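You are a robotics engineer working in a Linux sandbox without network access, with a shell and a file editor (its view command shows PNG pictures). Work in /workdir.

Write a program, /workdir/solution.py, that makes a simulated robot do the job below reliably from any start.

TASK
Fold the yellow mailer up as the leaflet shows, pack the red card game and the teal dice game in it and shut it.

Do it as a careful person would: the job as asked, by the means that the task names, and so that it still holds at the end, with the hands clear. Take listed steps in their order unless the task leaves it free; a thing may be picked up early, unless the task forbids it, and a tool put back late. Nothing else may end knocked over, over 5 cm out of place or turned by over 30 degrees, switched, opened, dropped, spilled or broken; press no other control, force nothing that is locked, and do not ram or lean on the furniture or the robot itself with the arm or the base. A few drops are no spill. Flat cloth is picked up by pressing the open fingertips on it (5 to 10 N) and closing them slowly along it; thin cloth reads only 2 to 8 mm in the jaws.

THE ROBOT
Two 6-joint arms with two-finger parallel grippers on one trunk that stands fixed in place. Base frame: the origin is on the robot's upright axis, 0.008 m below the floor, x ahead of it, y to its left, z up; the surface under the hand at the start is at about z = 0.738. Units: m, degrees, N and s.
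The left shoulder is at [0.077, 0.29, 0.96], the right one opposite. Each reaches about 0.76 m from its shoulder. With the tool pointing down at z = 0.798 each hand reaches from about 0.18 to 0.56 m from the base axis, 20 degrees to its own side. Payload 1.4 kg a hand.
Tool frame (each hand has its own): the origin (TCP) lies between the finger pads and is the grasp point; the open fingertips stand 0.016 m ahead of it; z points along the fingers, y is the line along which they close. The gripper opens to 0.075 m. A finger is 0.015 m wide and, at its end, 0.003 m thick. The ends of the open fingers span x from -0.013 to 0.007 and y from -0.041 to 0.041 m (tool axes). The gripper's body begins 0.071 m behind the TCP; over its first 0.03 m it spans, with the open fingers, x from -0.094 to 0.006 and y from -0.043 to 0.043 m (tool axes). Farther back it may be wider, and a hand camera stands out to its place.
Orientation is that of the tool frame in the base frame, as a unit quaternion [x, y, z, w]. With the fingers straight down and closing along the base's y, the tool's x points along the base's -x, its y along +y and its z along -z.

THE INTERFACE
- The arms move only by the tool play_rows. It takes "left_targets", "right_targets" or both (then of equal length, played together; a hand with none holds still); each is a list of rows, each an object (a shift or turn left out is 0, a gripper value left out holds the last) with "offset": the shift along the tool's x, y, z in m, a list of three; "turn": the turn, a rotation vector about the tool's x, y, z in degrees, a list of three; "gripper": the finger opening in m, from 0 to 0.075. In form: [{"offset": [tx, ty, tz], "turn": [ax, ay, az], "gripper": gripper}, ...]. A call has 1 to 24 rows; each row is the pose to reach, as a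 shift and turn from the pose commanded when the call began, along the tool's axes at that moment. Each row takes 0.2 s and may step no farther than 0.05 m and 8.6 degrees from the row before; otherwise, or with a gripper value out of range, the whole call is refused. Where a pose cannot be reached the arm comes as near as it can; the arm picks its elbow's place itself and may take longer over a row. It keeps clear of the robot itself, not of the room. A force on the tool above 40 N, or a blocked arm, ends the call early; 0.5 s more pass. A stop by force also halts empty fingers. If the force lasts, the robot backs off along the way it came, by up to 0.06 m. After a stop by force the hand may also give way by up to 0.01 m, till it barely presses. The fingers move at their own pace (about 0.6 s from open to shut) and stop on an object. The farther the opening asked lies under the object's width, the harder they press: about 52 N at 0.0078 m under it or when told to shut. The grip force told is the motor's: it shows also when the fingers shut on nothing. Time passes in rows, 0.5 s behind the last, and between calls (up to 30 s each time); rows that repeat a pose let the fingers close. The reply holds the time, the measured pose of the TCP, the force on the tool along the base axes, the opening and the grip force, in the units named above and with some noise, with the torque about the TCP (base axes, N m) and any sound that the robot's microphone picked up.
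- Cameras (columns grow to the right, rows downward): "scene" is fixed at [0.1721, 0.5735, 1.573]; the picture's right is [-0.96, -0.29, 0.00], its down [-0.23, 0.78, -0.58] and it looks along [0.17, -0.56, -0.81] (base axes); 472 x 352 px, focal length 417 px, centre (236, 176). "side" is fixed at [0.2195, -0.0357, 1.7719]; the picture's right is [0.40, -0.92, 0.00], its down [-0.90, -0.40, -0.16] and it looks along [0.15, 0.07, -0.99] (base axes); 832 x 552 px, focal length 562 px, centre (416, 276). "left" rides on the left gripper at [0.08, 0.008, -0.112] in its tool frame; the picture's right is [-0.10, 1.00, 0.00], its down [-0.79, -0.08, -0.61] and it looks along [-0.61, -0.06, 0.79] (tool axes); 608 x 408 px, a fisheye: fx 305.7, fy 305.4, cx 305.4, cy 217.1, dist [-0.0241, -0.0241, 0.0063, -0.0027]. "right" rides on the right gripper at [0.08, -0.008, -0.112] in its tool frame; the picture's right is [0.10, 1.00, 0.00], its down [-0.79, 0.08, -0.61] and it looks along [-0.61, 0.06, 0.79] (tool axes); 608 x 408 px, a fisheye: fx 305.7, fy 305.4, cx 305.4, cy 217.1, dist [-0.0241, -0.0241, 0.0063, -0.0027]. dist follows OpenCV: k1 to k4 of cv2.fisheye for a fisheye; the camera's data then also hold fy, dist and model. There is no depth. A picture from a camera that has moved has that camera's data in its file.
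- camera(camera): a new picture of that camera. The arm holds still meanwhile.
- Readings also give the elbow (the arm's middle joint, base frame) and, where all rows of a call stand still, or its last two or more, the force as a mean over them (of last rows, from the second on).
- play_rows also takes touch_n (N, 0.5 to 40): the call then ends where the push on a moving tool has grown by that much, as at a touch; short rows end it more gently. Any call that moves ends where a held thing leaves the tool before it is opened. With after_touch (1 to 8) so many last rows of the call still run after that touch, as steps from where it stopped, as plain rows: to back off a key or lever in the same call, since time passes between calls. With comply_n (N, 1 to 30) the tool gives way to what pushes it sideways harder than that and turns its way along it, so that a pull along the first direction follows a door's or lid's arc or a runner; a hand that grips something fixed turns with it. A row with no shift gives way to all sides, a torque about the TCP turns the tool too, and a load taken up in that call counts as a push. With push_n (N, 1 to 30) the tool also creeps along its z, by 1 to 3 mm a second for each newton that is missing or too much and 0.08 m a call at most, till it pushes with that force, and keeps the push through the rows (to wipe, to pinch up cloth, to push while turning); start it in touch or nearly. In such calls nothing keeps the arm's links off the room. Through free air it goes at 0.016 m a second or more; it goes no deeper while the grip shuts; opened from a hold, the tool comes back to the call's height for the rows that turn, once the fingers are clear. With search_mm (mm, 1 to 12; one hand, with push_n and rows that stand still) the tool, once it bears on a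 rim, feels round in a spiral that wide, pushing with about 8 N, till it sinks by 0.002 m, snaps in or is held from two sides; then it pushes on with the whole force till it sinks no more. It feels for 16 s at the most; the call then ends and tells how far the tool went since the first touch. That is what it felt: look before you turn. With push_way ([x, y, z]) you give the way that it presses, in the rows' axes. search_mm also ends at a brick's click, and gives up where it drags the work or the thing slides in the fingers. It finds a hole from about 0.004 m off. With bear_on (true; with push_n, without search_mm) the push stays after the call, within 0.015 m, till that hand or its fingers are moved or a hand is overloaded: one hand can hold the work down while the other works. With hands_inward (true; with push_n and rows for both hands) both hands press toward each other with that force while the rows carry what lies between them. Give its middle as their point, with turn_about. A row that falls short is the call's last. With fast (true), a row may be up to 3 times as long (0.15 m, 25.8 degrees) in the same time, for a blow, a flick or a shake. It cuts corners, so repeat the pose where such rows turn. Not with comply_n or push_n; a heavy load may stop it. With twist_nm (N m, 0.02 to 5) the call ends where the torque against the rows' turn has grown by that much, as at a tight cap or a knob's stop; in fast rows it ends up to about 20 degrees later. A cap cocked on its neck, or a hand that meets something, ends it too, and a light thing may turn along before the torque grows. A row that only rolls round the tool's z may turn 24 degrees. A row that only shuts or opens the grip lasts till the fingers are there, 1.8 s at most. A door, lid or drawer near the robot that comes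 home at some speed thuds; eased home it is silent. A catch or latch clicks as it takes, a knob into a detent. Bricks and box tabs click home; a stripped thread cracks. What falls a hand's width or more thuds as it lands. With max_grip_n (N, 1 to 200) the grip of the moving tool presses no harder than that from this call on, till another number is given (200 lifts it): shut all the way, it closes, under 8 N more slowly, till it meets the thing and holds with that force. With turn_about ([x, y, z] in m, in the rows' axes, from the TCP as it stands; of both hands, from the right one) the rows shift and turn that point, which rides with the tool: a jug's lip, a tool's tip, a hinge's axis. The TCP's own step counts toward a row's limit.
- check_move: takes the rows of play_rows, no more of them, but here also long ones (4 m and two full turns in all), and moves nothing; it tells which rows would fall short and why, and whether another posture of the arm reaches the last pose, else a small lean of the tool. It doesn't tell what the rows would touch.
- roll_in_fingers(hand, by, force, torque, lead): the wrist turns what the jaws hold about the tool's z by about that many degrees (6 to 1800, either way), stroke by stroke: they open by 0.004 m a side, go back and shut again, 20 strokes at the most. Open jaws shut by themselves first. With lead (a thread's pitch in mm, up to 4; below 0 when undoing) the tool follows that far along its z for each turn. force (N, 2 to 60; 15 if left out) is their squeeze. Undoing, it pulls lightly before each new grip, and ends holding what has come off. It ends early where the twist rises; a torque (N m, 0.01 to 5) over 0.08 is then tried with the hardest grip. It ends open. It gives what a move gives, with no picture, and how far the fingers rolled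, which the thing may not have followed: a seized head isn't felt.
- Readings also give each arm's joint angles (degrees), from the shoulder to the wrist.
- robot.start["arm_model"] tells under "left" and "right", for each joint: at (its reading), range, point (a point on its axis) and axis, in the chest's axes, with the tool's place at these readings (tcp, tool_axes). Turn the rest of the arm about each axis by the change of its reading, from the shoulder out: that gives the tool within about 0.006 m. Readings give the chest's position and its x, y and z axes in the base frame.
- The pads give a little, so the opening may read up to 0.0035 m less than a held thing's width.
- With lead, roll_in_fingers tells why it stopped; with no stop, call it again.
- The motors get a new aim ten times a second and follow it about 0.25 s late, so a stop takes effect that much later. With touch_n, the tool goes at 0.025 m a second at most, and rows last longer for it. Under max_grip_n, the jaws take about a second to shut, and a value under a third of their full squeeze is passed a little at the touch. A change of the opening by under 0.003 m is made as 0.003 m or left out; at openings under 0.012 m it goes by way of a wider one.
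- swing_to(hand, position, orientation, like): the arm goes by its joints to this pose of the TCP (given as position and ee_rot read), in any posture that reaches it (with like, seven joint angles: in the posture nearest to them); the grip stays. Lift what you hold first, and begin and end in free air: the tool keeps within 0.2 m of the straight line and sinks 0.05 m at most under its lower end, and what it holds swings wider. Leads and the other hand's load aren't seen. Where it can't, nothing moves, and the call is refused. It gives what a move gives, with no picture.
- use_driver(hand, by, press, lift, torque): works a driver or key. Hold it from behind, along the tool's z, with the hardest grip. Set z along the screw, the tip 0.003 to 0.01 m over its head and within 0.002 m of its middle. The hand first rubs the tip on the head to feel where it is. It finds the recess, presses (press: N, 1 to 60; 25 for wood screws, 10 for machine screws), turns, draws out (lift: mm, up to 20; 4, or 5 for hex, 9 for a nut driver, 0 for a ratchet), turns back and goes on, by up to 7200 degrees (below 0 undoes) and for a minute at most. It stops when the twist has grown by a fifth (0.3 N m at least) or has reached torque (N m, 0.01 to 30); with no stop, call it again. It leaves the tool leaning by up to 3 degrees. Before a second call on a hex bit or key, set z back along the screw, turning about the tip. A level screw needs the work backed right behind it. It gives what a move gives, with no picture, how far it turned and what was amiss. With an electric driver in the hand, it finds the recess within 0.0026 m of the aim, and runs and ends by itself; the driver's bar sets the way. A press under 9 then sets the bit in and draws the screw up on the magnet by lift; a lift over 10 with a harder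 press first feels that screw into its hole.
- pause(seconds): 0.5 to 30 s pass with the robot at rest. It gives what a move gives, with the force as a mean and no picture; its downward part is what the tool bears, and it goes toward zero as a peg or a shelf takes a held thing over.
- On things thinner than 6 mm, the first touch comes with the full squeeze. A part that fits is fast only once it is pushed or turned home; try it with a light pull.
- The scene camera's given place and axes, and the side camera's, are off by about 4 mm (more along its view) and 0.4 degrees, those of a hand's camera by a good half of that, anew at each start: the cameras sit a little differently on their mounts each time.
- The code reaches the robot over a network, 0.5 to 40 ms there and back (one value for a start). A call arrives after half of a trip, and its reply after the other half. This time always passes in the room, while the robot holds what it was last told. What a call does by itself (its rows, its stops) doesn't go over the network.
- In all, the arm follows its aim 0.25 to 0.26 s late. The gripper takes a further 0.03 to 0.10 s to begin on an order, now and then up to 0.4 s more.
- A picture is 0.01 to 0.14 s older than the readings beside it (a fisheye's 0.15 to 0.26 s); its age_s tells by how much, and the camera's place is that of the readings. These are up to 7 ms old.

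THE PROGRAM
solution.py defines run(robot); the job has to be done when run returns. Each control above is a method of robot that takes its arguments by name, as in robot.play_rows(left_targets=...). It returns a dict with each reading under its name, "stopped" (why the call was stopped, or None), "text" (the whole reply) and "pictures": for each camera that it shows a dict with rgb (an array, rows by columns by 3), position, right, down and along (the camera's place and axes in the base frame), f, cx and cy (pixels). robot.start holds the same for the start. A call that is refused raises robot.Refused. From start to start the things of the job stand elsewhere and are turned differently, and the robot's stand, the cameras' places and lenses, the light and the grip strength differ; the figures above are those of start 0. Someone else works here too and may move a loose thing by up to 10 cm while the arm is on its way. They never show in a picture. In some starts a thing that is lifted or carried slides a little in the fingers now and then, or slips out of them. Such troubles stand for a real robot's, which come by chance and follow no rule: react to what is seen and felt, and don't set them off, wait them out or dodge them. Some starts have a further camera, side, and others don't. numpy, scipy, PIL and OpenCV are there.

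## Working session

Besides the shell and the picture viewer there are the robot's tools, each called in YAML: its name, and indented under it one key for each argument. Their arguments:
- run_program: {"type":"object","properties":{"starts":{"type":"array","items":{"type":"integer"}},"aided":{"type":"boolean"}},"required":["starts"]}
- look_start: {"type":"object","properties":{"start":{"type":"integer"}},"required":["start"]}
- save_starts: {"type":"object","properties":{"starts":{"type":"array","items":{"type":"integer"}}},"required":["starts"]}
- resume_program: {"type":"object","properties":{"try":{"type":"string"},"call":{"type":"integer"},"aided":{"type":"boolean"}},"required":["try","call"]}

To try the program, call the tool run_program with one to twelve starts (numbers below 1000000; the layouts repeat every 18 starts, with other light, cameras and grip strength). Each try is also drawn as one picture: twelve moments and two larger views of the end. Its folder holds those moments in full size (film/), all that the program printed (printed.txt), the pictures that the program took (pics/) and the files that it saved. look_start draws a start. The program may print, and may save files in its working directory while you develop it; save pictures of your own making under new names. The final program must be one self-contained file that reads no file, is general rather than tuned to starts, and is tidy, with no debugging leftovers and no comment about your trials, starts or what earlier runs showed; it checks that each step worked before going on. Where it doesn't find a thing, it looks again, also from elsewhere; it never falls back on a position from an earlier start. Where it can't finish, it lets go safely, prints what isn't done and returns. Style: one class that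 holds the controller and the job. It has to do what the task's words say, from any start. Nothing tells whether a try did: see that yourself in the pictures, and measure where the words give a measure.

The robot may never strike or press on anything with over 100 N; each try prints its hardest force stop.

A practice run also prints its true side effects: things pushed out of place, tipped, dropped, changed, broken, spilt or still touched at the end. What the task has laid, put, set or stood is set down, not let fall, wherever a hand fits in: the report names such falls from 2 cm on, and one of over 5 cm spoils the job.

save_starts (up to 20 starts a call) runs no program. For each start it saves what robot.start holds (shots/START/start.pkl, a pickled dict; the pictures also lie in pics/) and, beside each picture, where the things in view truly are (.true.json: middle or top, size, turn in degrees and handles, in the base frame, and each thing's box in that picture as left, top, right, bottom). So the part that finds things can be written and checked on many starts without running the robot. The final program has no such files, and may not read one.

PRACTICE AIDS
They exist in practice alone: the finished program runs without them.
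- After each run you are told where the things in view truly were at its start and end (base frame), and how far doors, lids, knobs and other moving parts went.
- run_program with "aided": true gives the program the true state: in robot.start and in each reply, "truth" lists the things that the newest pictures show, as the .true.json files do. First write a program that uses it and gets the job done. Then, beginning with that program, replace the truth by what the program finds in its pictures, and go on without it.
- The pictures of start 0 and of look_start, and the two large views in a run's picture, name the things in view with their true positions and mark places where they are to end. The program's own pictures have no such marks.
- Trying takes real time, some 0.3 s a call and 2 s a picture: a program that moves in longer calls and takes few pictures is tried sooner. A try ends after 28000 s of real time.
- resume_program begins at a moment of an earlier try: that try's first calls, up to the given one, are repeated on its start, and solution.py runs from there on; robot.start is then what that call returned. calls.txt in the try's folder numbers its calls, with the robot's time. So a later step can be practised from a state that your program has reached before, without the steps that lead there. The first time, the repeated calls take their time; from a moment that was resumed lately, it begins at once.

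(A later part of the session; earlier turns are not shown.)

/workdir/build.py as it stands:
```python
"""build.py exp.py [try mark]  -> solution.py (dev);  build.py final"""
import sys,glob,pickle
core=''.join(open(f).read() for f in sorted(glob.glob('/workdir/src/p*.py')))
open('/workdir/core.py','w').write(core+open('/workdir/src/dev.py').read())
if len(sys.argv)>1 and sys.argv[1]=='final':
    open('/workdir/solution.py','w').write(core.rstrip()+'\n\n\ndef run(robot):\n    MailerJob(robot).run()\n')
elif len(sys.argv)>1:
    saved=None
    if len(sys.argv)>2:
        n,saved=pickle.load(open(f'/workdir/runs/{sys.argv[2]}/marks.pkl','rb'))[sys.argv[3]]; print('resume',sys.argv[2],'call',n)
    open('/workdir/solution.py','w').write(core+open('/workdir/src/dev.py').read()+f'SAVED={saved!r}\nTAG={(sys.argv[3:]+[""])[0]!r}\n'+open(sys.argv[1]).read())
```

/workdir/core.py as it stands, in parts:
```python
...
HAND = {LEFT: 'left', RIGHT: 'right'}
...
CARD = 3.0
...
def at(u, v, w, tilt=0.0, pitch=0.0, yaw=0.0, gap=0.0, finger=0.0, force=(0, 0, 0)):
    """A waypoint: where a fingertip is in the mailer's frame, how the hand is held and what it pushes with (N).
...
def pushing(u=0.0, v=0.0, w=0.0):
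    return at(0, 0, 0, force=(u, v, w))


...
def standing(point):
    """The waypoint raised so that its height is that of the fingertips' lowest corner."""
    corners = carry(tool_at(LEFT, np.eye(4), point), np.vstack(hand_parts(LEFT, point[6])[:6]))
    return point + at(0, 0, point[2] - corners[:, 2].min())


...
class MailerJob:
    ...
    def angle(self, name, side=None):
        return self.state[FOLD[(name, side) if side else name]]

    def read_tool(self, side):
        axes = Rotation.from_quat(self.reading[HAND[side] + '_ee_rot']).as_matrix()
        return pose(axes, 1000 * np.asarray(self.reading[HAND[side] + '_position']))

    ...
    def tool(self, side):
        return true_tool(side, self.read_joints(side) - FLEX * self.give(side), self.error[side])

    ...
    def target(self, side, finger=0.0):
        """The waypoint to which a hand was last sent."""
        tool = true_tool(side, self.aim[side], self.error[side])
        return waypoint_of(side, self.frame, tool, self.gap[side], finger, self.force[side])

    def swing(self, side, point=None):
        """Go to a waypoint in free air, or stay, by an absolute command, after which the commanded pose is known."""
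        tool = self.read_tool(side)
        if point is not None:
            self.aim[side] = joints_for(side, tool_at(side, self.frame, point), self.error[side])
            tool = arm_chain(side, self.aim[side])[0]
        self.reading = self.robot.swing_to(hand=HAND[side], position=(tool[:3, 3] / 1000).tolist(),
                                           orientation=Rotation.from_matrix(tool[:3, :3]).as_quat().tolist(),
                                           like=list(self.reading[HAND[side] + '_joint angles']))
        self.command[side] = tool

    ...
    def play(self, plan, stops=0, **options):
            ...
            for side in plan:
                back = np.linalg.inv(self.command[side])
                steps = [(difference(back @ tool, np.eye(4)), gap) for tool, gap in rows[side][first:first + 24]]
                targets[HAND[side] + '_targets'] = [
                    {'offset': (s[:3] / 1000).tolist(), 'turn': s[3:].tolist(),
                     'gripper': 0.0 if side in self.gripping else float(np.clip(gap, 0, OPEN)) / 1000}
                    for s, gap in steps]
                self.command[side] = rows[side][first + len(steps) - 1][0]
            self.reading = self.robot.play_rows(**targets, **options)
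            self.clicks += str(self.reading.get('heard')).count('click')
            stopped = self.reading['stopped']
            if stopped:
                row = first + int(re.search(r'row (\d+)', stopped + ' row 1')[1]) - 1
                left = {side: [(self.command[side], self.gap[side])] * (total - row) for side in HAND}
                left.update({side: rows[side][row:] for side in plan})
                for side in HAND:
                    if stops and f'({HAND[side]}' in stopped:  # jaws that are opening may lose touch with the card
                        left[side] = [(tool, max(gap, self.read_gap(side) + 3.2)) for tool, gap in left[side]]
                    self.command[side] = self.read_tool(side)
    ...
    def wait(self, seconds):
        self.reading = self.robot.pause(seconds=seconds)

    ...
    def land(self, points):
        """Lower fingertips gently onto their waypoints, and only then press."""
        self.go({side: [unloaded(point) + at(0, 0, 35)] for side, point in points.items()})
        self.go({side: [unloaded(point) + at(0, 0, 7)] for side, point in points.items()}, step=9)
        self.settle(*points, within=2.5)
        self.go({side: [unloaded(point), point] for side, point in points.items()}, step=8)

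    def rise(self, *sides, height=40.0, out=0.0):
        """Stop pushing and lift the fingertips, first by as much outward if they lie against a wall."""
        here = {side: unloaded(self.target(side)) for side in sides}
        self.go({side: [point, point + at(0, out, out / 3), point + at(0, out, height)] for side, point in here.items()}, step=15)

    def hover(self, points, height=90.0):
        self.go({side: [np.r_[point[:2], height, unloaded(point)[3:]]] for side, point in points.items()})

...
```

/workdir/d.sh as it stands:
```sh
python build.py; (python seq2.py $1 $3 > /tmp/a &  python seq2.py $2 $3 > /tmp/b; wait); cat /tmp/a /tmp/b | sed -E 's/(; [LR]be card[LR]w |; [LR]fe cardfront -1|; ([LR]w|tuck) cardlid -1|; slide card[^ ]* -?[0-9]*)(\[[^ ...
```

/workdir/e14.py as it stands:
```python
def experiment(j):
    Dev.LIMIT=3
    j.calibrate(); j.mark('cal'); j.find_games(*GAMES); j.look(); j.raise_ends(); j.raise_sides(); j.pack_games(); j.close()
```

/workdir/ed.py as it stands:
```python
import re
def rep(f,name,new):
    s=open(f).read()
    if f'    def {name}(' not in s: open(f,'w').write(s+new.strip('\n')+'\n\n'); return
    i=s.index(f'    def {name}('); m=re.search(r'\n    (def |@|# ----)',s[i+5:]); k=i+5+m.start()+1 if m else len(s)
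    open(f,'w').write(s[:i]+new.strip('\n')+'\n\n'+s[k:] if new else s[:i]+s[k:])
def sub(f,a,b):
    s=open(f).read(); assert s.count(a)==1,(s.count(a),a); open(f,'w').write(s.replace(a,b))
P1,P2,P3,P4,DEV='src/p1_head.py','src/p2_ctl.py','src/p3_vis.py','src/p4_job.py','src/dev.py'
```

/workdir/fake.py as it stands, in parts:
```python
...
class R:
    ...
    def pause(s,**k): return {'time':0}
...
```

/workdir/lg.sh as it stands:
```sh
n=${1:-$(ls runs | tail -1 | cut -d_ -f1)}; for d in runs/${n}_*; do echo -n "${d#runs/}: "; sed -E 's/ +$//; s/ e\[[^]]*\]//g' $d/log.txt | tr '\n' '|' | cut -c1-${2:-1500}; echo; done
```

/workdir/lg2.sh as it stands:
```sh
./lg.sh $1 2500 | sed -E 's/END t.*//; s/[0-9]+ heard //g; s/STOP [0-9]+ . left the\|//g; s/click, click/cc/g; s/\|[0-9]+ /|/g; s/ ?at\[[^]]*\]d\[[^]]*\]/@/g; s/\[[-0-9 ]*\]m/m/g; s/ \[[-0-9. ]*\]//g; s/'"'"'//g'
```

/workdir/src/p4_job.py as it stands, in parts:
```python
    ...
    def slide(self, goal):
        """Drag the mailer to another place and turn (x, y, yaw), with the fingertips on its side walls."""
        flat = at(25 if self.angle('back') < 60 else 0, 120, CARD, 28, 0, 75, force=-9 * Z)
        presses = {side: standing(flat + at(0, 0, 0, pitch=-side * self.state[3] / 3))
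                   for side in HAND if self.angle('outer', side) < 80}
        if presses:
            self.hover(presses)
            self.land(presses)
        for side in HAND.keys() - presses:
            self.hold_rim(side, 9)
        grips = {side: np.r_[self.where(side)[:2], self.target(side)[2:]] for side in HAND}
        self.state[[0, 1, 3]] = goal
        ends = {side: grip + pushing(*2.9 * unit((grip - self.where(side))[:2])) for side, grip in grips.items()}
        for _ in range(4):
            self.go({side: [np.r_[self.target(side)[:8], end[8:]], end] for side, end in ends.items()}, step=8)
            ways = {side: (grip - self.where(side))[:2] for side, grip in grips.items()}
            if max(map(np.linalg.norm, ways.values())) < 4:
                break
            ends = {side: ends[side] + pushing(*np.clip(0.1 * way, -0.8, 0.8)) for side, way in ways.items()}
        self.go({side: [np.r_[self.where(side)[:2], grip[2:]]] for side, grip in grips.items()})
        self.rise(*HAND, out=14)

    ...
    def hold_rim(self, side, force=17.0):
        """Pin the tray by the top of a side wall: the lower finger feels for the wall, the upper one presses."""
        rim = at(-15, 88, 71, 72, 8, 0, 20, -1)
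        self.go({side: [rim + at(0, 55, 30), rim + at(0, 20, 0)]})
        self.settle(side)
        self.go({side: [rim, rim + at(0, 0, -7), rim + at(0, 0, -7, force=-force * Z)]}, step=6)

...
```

```bash
cd /workdir && cat > /tmp/a.py <<'E'
from ed import *
sub(P4,'''        """Drag the mailer to another place and turn (x, y, yaw), with the fingertips on its side walls."""
        flat = at(25 if self.angle('back') < 60 else 0, 120, CARD, 28, 0, 75, force=-9 * Z)
        presses = {side: standing(flat + at(0, 0, 0, pitch=-side * self.state[3] / 3))
                   for side in HAND if self.angle('outer', side) < 80}
        if presses:
            self.hover(presses)
            self.land(presses)
        for side in HAND.keys() - presses:
            self.hold_rim(side, 9)
''','''        """Drag the mailer to another place and turn (x, y, yaw), by its side walls or, where these are up, by its floor."""
        def spot(side):
            if self.angle('outer', side) > 80:
                return at(10, 50, CARD, 3, 24)
            return at(25 if self.angle('back') < 60 else 0, 120, CARD, 28, -side * self.state[3] / 3, 75)

        presses = {side: standing(spot(side)) + pushing(w=-9) for side in HAND}
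        self.hover(presses)
        self.land(presses)
''')
sub(P4,'self.rise(*HAND, out=14)','self.rise(*HAND, height=80)')
sub(P2,'''        self.reading = self.robot.swing_to(hand=HAND[side], position=(tool[:3, 3] / 1000).tolist(),
                                           orientation=Rotation.from_matrix(tool[:3, :3]).as_quat().tolist(),
                                           like=list(self.reading[HAND[side] + '_joint angles']))
''','''        self.heed(self.robot.swing_to(hand=HAND[side], position=(tool[:3, 3] / 1000).tolist(),
                                      orientation=Rotation.from_matrix(tool[:3, :3]).as_quat().tolist(),
                                      like=list(self.reading[HAND[side] + '_joint angles'])))
''')
sub(P2,'''            self.reading = self.robot.play_rows(**targets, **options)
            self.clicks += str(self.reading.get('heard')).count('click')
''','''            self.heed(self.robot.play_rows(**targets, **options))
''')
sub(P2,'self.reading = self.robot.pause(seconds=seconds)','self.heed(self.robot.pause(seconds=seconds))')
sub(P2,'''    def read_tool(self, side):''','''    def heed(self, reply):
        self.reading = reply
        self.clicks += str(reply.get('heard')).count('click')

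    def read_tool(self, side):''')
E
PYTHONPATH=. python /tmp/a.py; sed -i 's/|; slide card\[^ \]\* -?\[0-9\]\*//' d.sh; cat d.sh; ./d.sh "0 15 12" "17 4 6" -v 2>&1 | cut -c1-700 | tail -12
```

```text
python build.py; (python seq2.py $1 $3 > /tmp/a &  python seq2.py $2 $3 > /tmp/b; wait); cat /tmp/a /tmp/b | sed -E 's/(; [LR]be card[LR]w |; [LR]fe cardfront -1|; ([LR]w|tuck) cardlid -1)(\[[^]]*\])?//g'
0 [271.  -2.] back mC [16 30 7 42 8 90 0]; slide [392.  25.   2.] ; slide [365.  25.   2.] ; Lo mC 1[25 20 7 38 18 90 0]; slide [385.   0.   0.] ; slide hands -60[10 50 90 3 24 0 0]; slide cardLi -1[10 50 6 3 24 0 0]; red mX -16[ -3 -3 130 -2 -5 28 75]; teal mX -16[ -3 -3 130 -2 -5 28 75]
15 [ 302. -163.] slide [392. -70.  -6.] ; slide [365. -70.  -6.] ; back mX -3[ 91 175 152 61 -9 74 55]; slide [365.   0.   0.] ; slide [385.   0.   0.] ; slide hands -58[10 50 90 3 24 0 0]
12 [ 468. -151.] slide [416. -75.  -6.] ; back mX -18[168 151 44 68 0 25 70]; Lbe mX -31[ 90 172 90 66 -3 0 0]; slide [416.   0.   0.] ; red mX -13[ -3 -3 130 -2 -5 28 75]; teal mX -13[ -3 -3 130 -2 -5 28 75]
17 [ 345. -143.] slide [392. -95.  -8.] ; back mX -7[ 91 175 152 61 -9 74 55]; Lbe mX -4[122 172 90 46 1 0 0]; slide [385.   0.   0.] ; slide cardlid [10 50 6 3 24 0 0]; red mX -16[ -3 -3 130 -2 -5 28 75]; teal mX -16[ -3 -3 130 -2 -5 28 75]
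4 [307.  66.] slide [392.  65.   5.] ; slide [365.  60.   5.] ; slide [365.   0.   0.] ; slide [385.   0.   0.] ; slide hands -58[10 50 90 3 24 0 0]
6 [ 453. -159.] slide [401. -65.  -5.] ; back mX -6[168 165 90 68 0 25 70]; slide [401.   0.   0.] ; red mX -15[ -3 -3 130 -2 -5 28 75]; teal mX -15[ -3 -3 130 -2 -5 28 75]
```

```bash
cd /workdir && cat > /tmp/a.py <<'E'
from ed import *
rep(P4,'hold','''
    def floor_spot(self):
        """Where a hand can press on the middle of the mailer's floor, clear of the walls and of the robot's trunk."""
        return at(25, 20, CARD, 38, np.interp(self.state[0], (360, 380), (17, 20)), 90)

    def hold(self, side, point=None):
        """Pin the mailer to the table, by the middle of its floor unless another place is given."""
        self.pin = standing(self.floor_spot() if point is None else point) + pushing(w=-20)
        self.hover({side: self.pin})
        self.land({side: self.pin})
''')
sub(P4,'''        def spot(side):
            if self.angle('outer', side) > 80:
                return at(10, 50, CARD, 3, 24)
            return at(25 if self.angle('back') < 60 else 0, 120, CARD, 28, -side * self.state[3] / 3, 75)

        presses = {side: standing(spot(side)) + pushing(w=-9) for side in HAND}
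''','''        spots = {side: at(25 if self.angle('back') < 60 else 0, 120, CARD, 28, -side * self.state[3] / 3, 75)
                 for side in HAND if self.angle('outer', side) < 80}
        if len(spots) < 2:
            spots[-self.near if self.near in spots else self.near] = self.floor_spot()
        presses = {side: standing(spot) + pushing(w=-9) for side, spot in spots.items()}
''')
sub(P4,'self.target(side)[2:]] for side in HAND}','self.target(side)[2:]] for side in spots}')
sub(P4,'self.rise(*HAND, height=80)','self.rise(*spots, height=80)')
E
PYTHONPATH=. python /tmp/a.py; ./d.sh "0 15 12" "17 4 1" -v 2>&1 | sed -E 's/; (red|teal|back|Lbe) mX[^;]*//g' | cut -c1-700 | tail -12
```

```text
0 [271.  -2.] back mC [16 30 7 42 8 90 0]; slide [392.  25.   2.] ; slide [365.  25.   2.] ; Lo mC 1[25 20 7 38 18 90 0]; slide [385.   0.   0.] ; slide cardLi -1[25 20 7 38 18 90 0]
15 [ 302. -163.] slide [392. -70.  -6.] ; slide [365. -70.  -6.] ; slide [365.   0.   0.] ; slide cardLo -1[25 20 7 38 18 90 0]; slide [385.   0.   0.] 
12 [ 468. -151.] slide [416. -75.  -6.] ; slide [416.   0.   0.] ; slide cardLt -1[25 20 7 38 20 90 0]
17 [ 345. -143.] slide [392. -95.  -8.] ; slide [385.   0.   0.] ; slide cardLo -1[25 20 7 38 20 90 0]
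4 [307.  66.] slide [392.  65.   5.] ; slide [365.  60.   5.] ; slide [365.   0.   0.] ; slide cardRo [25 20 7 38 18 90 0]; slide [385.   0.   0.] 
1 [399.  39.] slide [444.  10.   1.] ; front mX -3[-56 50 5 32 -39 69 75]; slide [385.  10.   1.] 
```

```bash
cd /workdir && python tr.py 100_start22 499 506 0 1 | cut -c1-130; python tr.py 100_start48 579 586 0 -1 | cut -c1-130; python build.py e14.py
```

```text
red [379.4   7.9 735.4   4.2]
499 l 2 415 37 -28 3 -83 e -4 -1 -3 F 0 0 0 g75 M=372 18 738 5 0
500 l 9 417 43 -28 3 -84 e 3 0 3 F 0 0 0 g75
501 l 8 417 41 -28 3 -84 e 2 0 1 F 0 0 0 g75
502 l 7 416 6 -28 3 -84 e 1 0 1 F 0 0 0 g75 front=89
503 l 6 417 4 -28 3 -84 e 0 1 -1 F 0 0 0 g0
504 l 6 418 4 -28 3 -84 e 0 0 0 F 0 0 0 g0
505 l 6 418 4 -28 3 -84 e 0 1 0 F 0 0 0 g20
506 l 3 384 68 -28 3 -84 e 1 0 2 F 0 0 0 g20
teal [407.8  -2.3 724.    2.4]
579 r 101 389 41 27 9 74 e 2 2 1 F 0 0 0 g75 M=412 -5 723 2 0
580 r 100 389 42 27 9 74 e 1 2 2 F 0 0 0 g75
581 r 99 387 40 27 9 74 e -1 0 0 F 0 0 0 g75
582 r 99 387 6 27 8 74 e 0 0 1 F 0 0 0 g75
583 r 100 387 4 26 9 74 e 0 0 -1 F 0 0 0 g0
```

run_program:
  starts: [53,54,69,66]
  aided: true

```text
start 53: the program ran to its end; ended at 1056 s after 657 calls; force stops 1, the hardest at 40 N; side effects: none; picture: runs/101_start53/film.png
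truly, at the start (base frame, m): yellow mailer middle [0.345, -0.143, 0.74], turned -96.0 degrees; red card game middle [0.391, 0.204, 0.749], turned -30.0 degrees; yellow mailer inside top [0.349, -0.143, 0.741], turned -96.0 degrees; teal dice game middle [0.336, -0.41, 0.75], turned -85.0 degrees; yellow mailer left front ear middle [0.265, -0.015, 0.74], turned to -0.0 degrees (shut 90.0, open 0.0); yellow mailer left wall top middle [0.361, 0.012, 0.74], turned to 0.0 degrees (shut 90.0, open 0.0); yellow mailer left outer wall middle [0.357, -0.02, 0.74], turned to 0.0 degrees (shut 90.0, open 0.0); yellow mailer left inner wall middle [0.364, 0.045, 0.74], turned to 0.0 degrees (shut 90.0, open 0.0); yellow mailer right wall top middle [0.329, -0.298, 0.74], turned to 0.0 degrees (shut 90.0, open 0.0); yellow mailer right outer wall middle [0.333, -0.265, 0.74], turned to 0.0 degrees (shut 90.0, open 0.0); yellow mailer right inner wall middle [0.326, -0.33, 0.74], turned to 0.0 degrees (shut 90.0, open 0.0); yellow mailer front wall middle [0.252, -0.133, 0.74], turned to 0.0 degrees (shut 90.0, open 0.0); yellow mailer right front ear middle [0.241, -0.251, 0.74], turned to -0.0 degrees (shut 90.0, open 0.0); yellow mailer right back ear middle [0.425, -0.27, 0.74], turned to 0.0 degrees (shut 90.0, open 0.0); yellow mailer left back ear middle [0.449, -0.034, 0.74], turned to 0.0 degrees (shut 90.0, open 0.0); yellow mailer back wall middle [0.438, -0.152, 0.74], turned to -0.0 degrees (shut 90.0, open 0.0)
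truly, at the end (base frame, m): yellow mailer middle [0.391, -0.029, 0.74], turned -93.0 degrees; red card game middle [0.403, 0.001, 0.752], turned -4.0 degrees; teal dice game middle [0.391, -0.064, 0.753], turned -2.0 degrees; yellow mailer right wall top middle [0.387, -0.119, 0.799], turned to 83.3 degrees (shut 90.0, open 0.0); yellow mailer left wall top middle [0.396, 0.061, 0.799], turned to 83.4 degrees (shut 90.0, open 0.0); yellow mailer right lid wing middle [0.387, -0.109, 0.775], turned to 93.7 degrees (shut 90.0, open 0.0); yellow mailer right outer wall middle [0.386, -0.122, 0.77], turned to 89.6 degrees (shut 90.0, open 0.0); yellow mailer right inner wall middle [0.387, -0.115, 0.771], turned to 95.9 degrees (shut 90.0, open 0.0); yellow mailer right back ear middle [0.421, -0.121, 0.768], turned to 89.6 degrees (shut 90.0, open 0.0); yellow mailer right front ear middle [0.351, -0.117, 0.768], turned to 89.6 degrees (shut 90.0, open 0.0); yellow mailer left front ear middle [0.36, 0.063, 0.768], turned to 89.6 degrees (shut 90.0, open 0.0); yellow mailer left lid wing middle [0.395, 0.053, 0.775], turned to 89.6 degrees (shut 90.0, open 0.0); yellow mailer left outer wall middle [0.396, 0.064, 0.77], turned to 89.6 degrees (shut 90.0, open 0.0); yellow mailer left inner wall middle [0.396, 0.057, 0.771], turned to 95.9 degrees (shut 90.0, open 0.0); yellow mailer lid middle [0.392, -0.029, 0.797], turned to 91.1 degrees (shut 90.0, open 0.0); yellow mailer left back ear middle [0.431, 0.059, 0.768], turned to 89.6 degrees (shut 90.0, open 0.0)
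truly, parts that move: yellow mailer left front ear turns from 90 (shut) to 0 (open) degrees: -0 at the start, -53.9 to 165.4 on the way, 89.6 at the end; yellow mailer left wall top turns from 90 (shut) to 0 (open) degrees: 0 at the start, -1.1 to 99.3 on the way, 83.4 at the end; yellow mailer left outer wall turns from 90 (shut) to 0 (open) degrees: 0 at the start, -0.2 to 90.5 on the way, 89.6 at the end; yellow mailer left inner wall turns from 90 (shut) to 0 (open) degrees: 0 at the start, 0 to 108.6 on the way, 95.9 at the end; yellow mailer right wall top turns from 90 (shut) to 0 (open) degrees: 0 at the start, -1.1 to 99.4 on the way, 83.3 at the end; yellow mailer right outer wall turns from 90 (shut) to 0 (open) degrees: 0 at the start, -0.1 to 90.5 on the way, 89.6 at the end; yellow mailer right inner wall turns from 90 (shut) to 0 (open) degrees: 0 at the start, -0.2 to 104.9 on the way, 95.9 at the end; yellow mailer front wall turns from 90 (shut) to 0 (open) degrees: 0 at the start, 0 to 153.6 on the way, 89.3 at the end

start 54: the program ran to its end; ended at 1068 s after 664 calls; force stops 1, the hardest at 40 N; side effects: none; picture: runs/101_start54/film.png
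truly, at the start (base frame, m): yellow mailer middle [0.271, -0.002, 0.734], turned -89.0 degrees; red card game middle [0.365, 0.346, 0.743], turned 164.0 degrees; yellow mailer inside top [0.275, -0.002, 0.735], turned -89.0 degrees; teal dice game middle [0.354, -0.275, 0.744], turned -86.0 degrees; yellow mailer left outer wall middle [0.268, 0.121, 0.734], turned to 0.0 degrees (shut 90.0, open 0.0); yellow mailer left wall top middle [0.268, 0.153, 0.734], turned to 0.0 degrees (shut 90.0, open 0.0); yellow mailer left back ear middle [0.361, 0.118, 0.734], turned to 0.0 degrees (shut 90.0, open 0.0); yellow mailer left inner wall middle [0.267, 0.186, 0.734], turned to 0.0 degrees (shut 90.0, open 0.0); yellow mailer left front ear middle [0.176, 0.114, 0.734], turned to -0.0 degrees (shut 90.0, open 0.0); yellow mailer back wall middle [0.364, -0.001, 0.734], turned to -0.0 degrees (shut 90.0, open 0.0); yellow mailer left lid wing middle [0.456, 0.105, 0.734], turned to 0.0 degrees (shut 90.0, open 0.0); yellow mailer front wall middle [0.177, -0.004, 0.734], turned to 0.0 degrees (shut 90.0, open 0.0); yellow mailer lid middle [0.456, 0.001, 0.734], turned to -0.0 degrees (shut 90.0, open 0.0); yellow mailer right back ear middle [0.365, -0.119, 0.734], turned to 0.0 degrees (shut 90.0, open 0.0); yellow mailer right outer wall middle [0.273, -0.125, 0.734], turned to 0.0 degrees (shut 90.0, open 0.0); yellow mailer right inner wall middle [0.274, -0.191, 0.734], turned to 0.0 degrees (shut 90.0, open 0.0)
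truly, at the end (base frame, m): yellow mailer middle [0.36, 0.014, 0.734], turned -91.0 degrees; red card game middle [0.37, 0.044, 0.746], turned 178.0 degrees; yellow mailer inside top [0.364, 0.014, 0.735], turned -91.0 degrees; teal dice game middle [0.364, -0.018, 0.747], turned -179.0 degrees; yellow mailer left wall top middle [0.361, 0.105, 0.793], turned to 82.3 degrees (shut 90.0, open 0.0); yellow mailer right wall top middle [0.359, -0.076, 0.793], turned to 81.1 degrees (shut 90.0, open 0.0); yellow mailer left front ear middle [0.325, 0.105, 0.762], turned to 89.6 degrees (shut 90.0, open 0.0); yellow mailer left lid wing middle [0.361, 0.097, 0.769], turned to 89.7 degrees (shut 90.0, open 0.0); yellow mailer left inner wall middle [0.361, 0.101, 0.765], turned to 96.9 degrees (shut 90.0, open 0.0); yellow mailer left outer wall middle [0.361, 0.108, 0.763], turned to 89.6 degrees (shut 90.0, open 0.0); yellow mailer right lid wing middle [0.359, -0.067, 0.769], turned to 92.2 degrees (shut 90.0, open 0.0); yellow mailer right outer wall middle [0.359, -0.079, 0.763], turned to 89.6 degrees (shut 90.0, open 0.0); yellow mailer right inner wall middle [0.359, -0.072, 0.765], turned to 98.1 degrees (shut 90.0, open 0.0); yellow mailer right front ear middle [0.323, -0.075, 0.762], turned to 89.6 degrees (shut 90.0, open 0.0); yellow mailer lid middle [0.361, 0.014, 0.79], turned to 91.5 degrees (shut 90.0, open 0.0); yellow mailer right back ear middle [0.394, -0.076, 0.762], turned to 89.6 degrees (shut 90.0, open 0.0)
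truly, parts that move: yellow mailer left outer wall turns from 90 (shut) to 0 (open) degrees: 0 at the start, 0 to 90.5 on the way, 89.6 at the end; yellow mailer left wall top turns from 90 (shut) to 0 (open) degrees: 0 at the start, -1.3 to 99.2 on the way, 82.3 at the end; yellow mailer left back ear turns from 90 (shut) to 0 (open) degrees: 0 at the start, -78.2 to 169.1 on the way, 89.6 at the end; yellow mailer left inner wall turns from 90 (shut) to 0 (open) degrees: 0 at the start, -0.2 to 107.9 on the way, 96.9 at the end; yellow mailer left front ear turns from 90 (shut) to 0 (open) degrees: -0 at the start, -28.1 to 170.3 on the way, 89.6 at the end; yellow mailer back wall turns from 90 (shut) to 0 (open) degrees: -0 at the start, -0 to 162.5 on the way, 90.6 at the end; yellow mailer left lid wing turns from 90 (shut) to 0 (open) degrees: 0 at the start, -0.4 to 170.8 on the way, 89.7 at the end; yellow mailer front wall turns from 90 (shut) to 0 (open) degrees: 0 at the start, 0 to 147 on the way, 89.3 at the end

start 69: the program ran to its end; ended at 1081 s after 689 calls; force stops 0; side effects: none; picture: runs/101_start69/film.png
truly, at the start (base frame, m): yellow mailer middle [0.302, -0.163, 0.741], turned -89.0 degrees; red card game middle [0.454, 0.216, 0.751], turned -172.0 degrees; yellow mailer inside top [0.306, -0.163, 0.743], turned -89.0 degrees; teal dice game middle [0.364, -0.436, 0.752], turned 93.0 degrees; yellow mailer right outer wall middle [0.303, -0.286, 0.741], turned to 0.0 degrees (shut 90.0, open 0.0); yellow mailer right wall top middle [0.304, -0.319, 0.741], turned to 0.0 degrees (shut 90.0, open 0.0); yellow mailer right front ear middle [0.211, -0.282, 0.741], turned to 0.0 degrees (shut 90.0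, open 0.0); yellow mailer right inner wall middle [0.304, -0.351, 0.741], turned to 0.0 degrees (shut 90.0, open 0.0); yellow mailer right back ear middle [0.395, -0.281, 0.741], turned to 0.0 degrees (shut 90.0, open 0.0); yellow mailer front wall middle [0.209, -0.164, 0.741], turned to 0.0 degrees (shut 90.0, open 0.0); yellow mailer back wall middle [0.396, -0.162, 0.741], turned to -0.0 degrees (shut 90.0, open 0.0); yellow mailer right lid wing middle [0.49, -0.265, 0.741], turned to 0.0 degrees (shut 90.0, open 0.0); yellow mailer lid middle [0.488, -0.161, 0.741], turned to -0.0 degrees (shut 90.0, open 0.0); yellow mailer left outer wall middle [0.301, -0.04, 0.741], turned to 0.0 degrees (shut 90.0, open 0.0); yellow mailer left front ear middle [0.209, -0.045, 0.741], turned to -0.0 degrees (shut 90.0, open 0.0); yellow mailer left back ear middle [0.393, -0.044, 0.741], turned to 0.0 degrees (shut 90.0, open 0.0)
truly, at the end (base frame, m): yellow mailer middle [0.368, -0.004, 0.741], turned -94.0 degrees; red card game middle [0.378, 0.031, 0.754], turned 175.0 degrees; yellow mailer inside top [0.372, -0.004, 0.743], turned -94.0 degrees; teal dice game middle [0.369, -0.035, 0.755], turned 176.0 degrees; yellow mailer right wall top middle [0.361, -0.094, 0.801], turned to 83.4 degrees (shut 90.0, open 0.0); yellow mailer left wall top middle [0.375, 0.086, 0.801], turned to 81.5 degrees (shut 90.0, open 0.0); yellow mailer right lid wing middle [0.362, -0.086, 0.776], turned to 89.3 degrees (shut 90.0, open 0.0); yellow mailer right outer wall middle [0.361, -0.097, 0.771], turned to 89.6 degrees (shut 90.0, open 0.0); yellow mailer right inner wall middle [0.362, -0.09, 0.772], turned to 95.9 degrees (shut 90.0, open 0.0); yellow mailer left front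 ear middle [0.34, 0.089, 0.77], turned to 89.6 degrees (shut 90.0, open 0.0); yellow mailer right front ear middle [0.326, -0.091, 0.77], turned to 89.6 degrees (shut 90.0, open 0.0); yellow mailer left lid wing middle [0.374, 0.078, 0.776], turned to 89.0 degrees (shut 90.0, open 0.0); yellow mailer left outer wall middle [0.376, 0.089, 0.771], turned to 89.6 degrees (shut 90.0, open 0.0); yellow mailer left inner wall middle [0.375, 0.082, 0.772], turned to 97.7 degrees (shut 90.0, open 0.0); yellow mailer lid middle [0.369, -0.004, 0.798], turned to 91.0 degrees (shut 90.0, open 0.0); yellow mailer left back ear middle [0.41, 0.083, 0.769], turned to 89.6 degrees (shut 90.0, open 0.0)
truly, parts that move: yellow mailer right outer wall turns from 90 (shut) to 0 (open) degrees: 0 at the start, -0.1 to 90.5 on the way, 89.6 at the end; yellow mailer right wall top turns from 90 (shut) to 0 (open) degrees: 0 at the start, -1.1 to 99.3 on the way, 83.4 at the end; yellow mailer right front ear turns from 90 (shut) to 0 (open) degrees: 0 at the start, -60 to 169.5 on the way, 89.6 at the end; yellow mailer right inner wall turns from 90 (shut) to 0 (open) degrees: 0 at the start, -0.2 to 99.4 on the way, 95.9 at the end; yellow mailer right back ear turns from 90 (shut) to 0 (open) degrees: 0 at the start, -77.2 to 169.6 on the way, 89.6 at the end; yellow mailer front wall turns from 90 (shut) to 0 (open) degrees: 0 at the start, 0 to 155.4 on the way, 89.3 at the end; yellow mailer back wall turns from 90 (shut) to 0 (open) degrees: -0 at the start, -0 to 154.5 on the way, 91.1 at the end; yellow mailer right lid wing turns from 90 (shut) to 0 (open) degrees: 0 at the start, -0.1 to 168.9 on the way, 89.3 at the end

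start 66: the program ran to its end; ended at 1183 s after 756 calls; force stops 0; side effects: none; picture: runs/101_start66/film.png
truly, at the start (base frame, m): yellow mailer middle [0.468, -0.151, 0.741], turned -98.0 degrees; red card game middle [0.521, 0.215, 0.75], turned 42.0 degrees; yellow mailer inside top [0.472, -0.152, 0.742], turned -98.0 degrees; teal dice game middle [0.527, -0.385, 0.751], turned -106.0 degrees; yellow mailer right inner wall middle [0.442, -0.338, 0.741], turned to 0.0 degrees (shut 90.0, open 0.0); yellow mailer right wall top middle [0.446, -0.306, 0.741], turned to 0.0 degrees (shut 90.0, open 0.0); yellow mailer right front ear middle [0.36, -0.256, 0.741], turned to -0.0 degrees (shut 90.0, open 0.0); yellow mailer right outer wall middle [0.451, -0.273, 0.741], turned to 0.0 degrees (shut 90.0, open 0.0)
truly, at the end (base frame, m): yellow mailer middle [0.411, -0.018, 0.741], turned -93.0 degrees; red card game middle [0.415, 0.014, 0.753], turned -3.0 degrees; yellow mailer inside top [0.415, -0.018, 0.742], turned -93.0 degrees; teal dice game middle [0.415, -0.049, 0.754], turned 178.0 degrees; yellow mailer right wall top middle [0.407, -0.108, 0.8], turned to 81.7 degrees (shut 90.0, open 0.0); yellow mailer left wall top middle [0.416, 0.072, 0.8], turned to 80.7 degrees (shut 90.0, open 0.0); yellow mailer right lid wing middle [0.407, -0.099, 0.776], turned to 93.1 degrees (shut 90.0, open 0.0); yellow mailer right outer wall middle [0.407, -0.112, 0.77], turned to 89.6 degrees (shut 90.0, open 0.0); yellow mailer right inner wall middle [0.408, -0.105, 0.772], turned to 97.5 degrees (shut 90.0, open 0.0); yellow mailer right back ear middle [0.442, -0.11, 0.768], turned to 89.6 degrees (shut 90.0, open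 0.0); yellow mailer left front ear middle [0.38, 0.073, 0.769], turned to 89.6 degrees (shut 90.0, open 0.0); yellow mailer right front ear middle [0.372, -0.107, 0.769], turned to 89.6 degrees (shut 90.0, open 0.0); yellow mailer left lid wing middle [0.415, 0.063, 0.776], turned to 92.2 degrees (shut 90.0, open 0.0); yellow mailer left outer wall middle [0.416, 0.075, 0.77], turned to 89.6 degrees (shut 90.0, open 0.0); yellow mailer left inner wall middle [0.415, 0.068, 0.772], turned to 98.5 degrees (shut 90.0, open 0.0); yellow mailer lid middle [0.412, -0.018, 0.798], turned to 91.0 degrees (shut 90.0, open 0.0)
truly, parts that move: yellow mailer right inner wall turns from 90 (shut) to 0 (open) degrees: 0 at the start, -0.2 to 111.4 on the way, 97.5 at the end; yellow mailer right wall top turns from 90 (shut) to 0 (open) degrees: 0 at the start, -0.1 to 99.4 on the way, 81.7 at the end; yellow mailer right front ear turns from 90 (shut) to 0 (open) degrees: -0 at the start, -69.4 to 172 on the way, 89.6 at the end; yellow mailer right outer wall turns from 90 (shut) to 0 (open) degrees: 0 at the start, -0.1 to 90.5 on the way, 89.6 at the end; yellow mailer left inner wall turns from 90 (shut) to 0 (open) degrees: 0 at the start, 0 to 110.4 on the way, 98.5 at the end; yellow mailer left front ear turns from 90 (shut) to 0 (open) degrees: -0 at the start, -69.4 to 166.8 on the way, 89.6 at the end; yellow mailer left wall top turns from 90 (shut) to 0 (open) degrees: 0 at the start, -1.6 to 99.2 on the way, 80.7 at the end; yellow mailer left outer wall turns from 90 (shut) to 0 (open) degrees: 0 at the start, -0.4 to 90.6 on the way, 89.6 at the end
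```

```bash
cd /workdir; ./lg2.sh 101 | cut -c1-900; grep -h "^[0-9]* at\[" runs/101*/log.txt | tr '\n' ';'
```

```text
101_start53: fit 1.0 14 3|@|Rw=17|back=35|@|front=12|front=90|back=89|Li=19|Ri=23/17!|Lbe=89|Lfe=85|STOP 324 r force|cc|Lo=90|@|Rbe=92|Rfe=88|cc|Ro=90|@|{red} m0.6 m3.5|  FAIL teal 499 the fingers came down on a game [pack]|@|{red} m3.2 m0.7|@|{red, teal} m2.9 m1.5|Lw=88 tuck=6/12!|Rw=93|tuck=62|lid=87|

101_start54: fit 1.1 14 1|@|Lw=8@|Lw=21|back=34 Lw=29|@|front=7|front=24|front=86 Lfe=-1/-13!|@|back=88|Li=17|Ri=24/18!|Rbe=85|Rfe=85|STOP 371 l force|cc|Ro=90|@|Lbe=88|Lfe=88|cc|Lo=90|@|{red} m2.3 m2.6|@|{red, teal} m2.5 m2.1|Lw=91|Rw=90@|tuck=61|lid=87|

101_start66: fit 1.0 13 4|@|@|@|@|Rw=16|back=36|@|@|@|front=17|@|front=93 Lfe=-2/-38! Rfe=-38|back=89|Li=17|Ri=25|Lbe=88|Lfe=84|cc|Lo=90|@|Rbe=87|Rfe=91|cc|Ro=90|@|{red} m0.8 m1.6|  FAIL teal 597 a game is not in the fingers [pack]|@|{red} m1.5 m0.9|@|{red, teal} m1.5 m1.1|Lw=92@|Rw=91@|tuck=61|lid=87|

101_start69: fit 1.2 14 3|@|Rw=10|Rw=25|back=33 Rw=29|@|@|front=16|front=91 Lfe=-2/-30! Rfe=-30|@|back=88|Li=18|Ri=21|Lbe=87|Lfe=84|cc|Lo=90|@|Rbe=88|Rfe=88|right hand out of reach, approache row 1 (row 1: the arm cant take that pose from this posture; short by 0.0 m and 3.0 degrees)|cc|Ro=90|@|{red} m0.8 m1.9|@|{teal, red} m1.9 m1.2|Lw=91@|Rw=88@|tuck=63|lid=88|

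42 at[341 -135 -5]d[2 0 0];98 at[387 -89 -6]d[-5 -9 0];352 at[390 -21 -3]d[5 -21 -3];484 at[395 -19 -3]d[0 2 0];512 at[395 -20 -3]d[0 -1 0];546 at[394 -22 -3]d[0 -2 0];38 at[278 -3 1]d[0 0 0];115 at[383 17 -1]d[-9 -3 -2];193 at[377 18 0]d[12 -2 -1];403 at[375 10 -1]d[10 10 -1];529 at[377 12 0]d[0 3 0];559 at[378 10 -1]d[1 -2 0];46 at[464 -149 -8]d[1 1 0];60 at[422 -89 -6]d[10 -14 0];74 at[416 -81 -6]d[3 -6 0];88 at[415 -80 -6]d[3 -5 0];143 at[414 -79 -6]d[2 -4 0];157 at[414 -79 -6]d[2 -4 0];171 at[414 -79 -6]d[2 -4 0];203 at[416 -78 -6]d[4 -3 0];445 at[416 -20 -2]d[4 -20 -2];581 at[418 -18 -2]d[0 1 0];609 at[418 -19 -2]d[0 -1 0];645 at[418 -20 -3]d[0 -1 0];42 at[296 -169 0]d[1 1 0];116 at[380 -90 -5]d[-12 -15 1];129 at[391 -80 -5]d[-1 -5 1];193 at[374 -73 -7]d[9 -3 -1];410 at[371 -18 -4]d[6 -18 -4];543 at[375 -14 -5]d[0 2 -1];573 at[375 -16 -5]d[0 -2 0];
```

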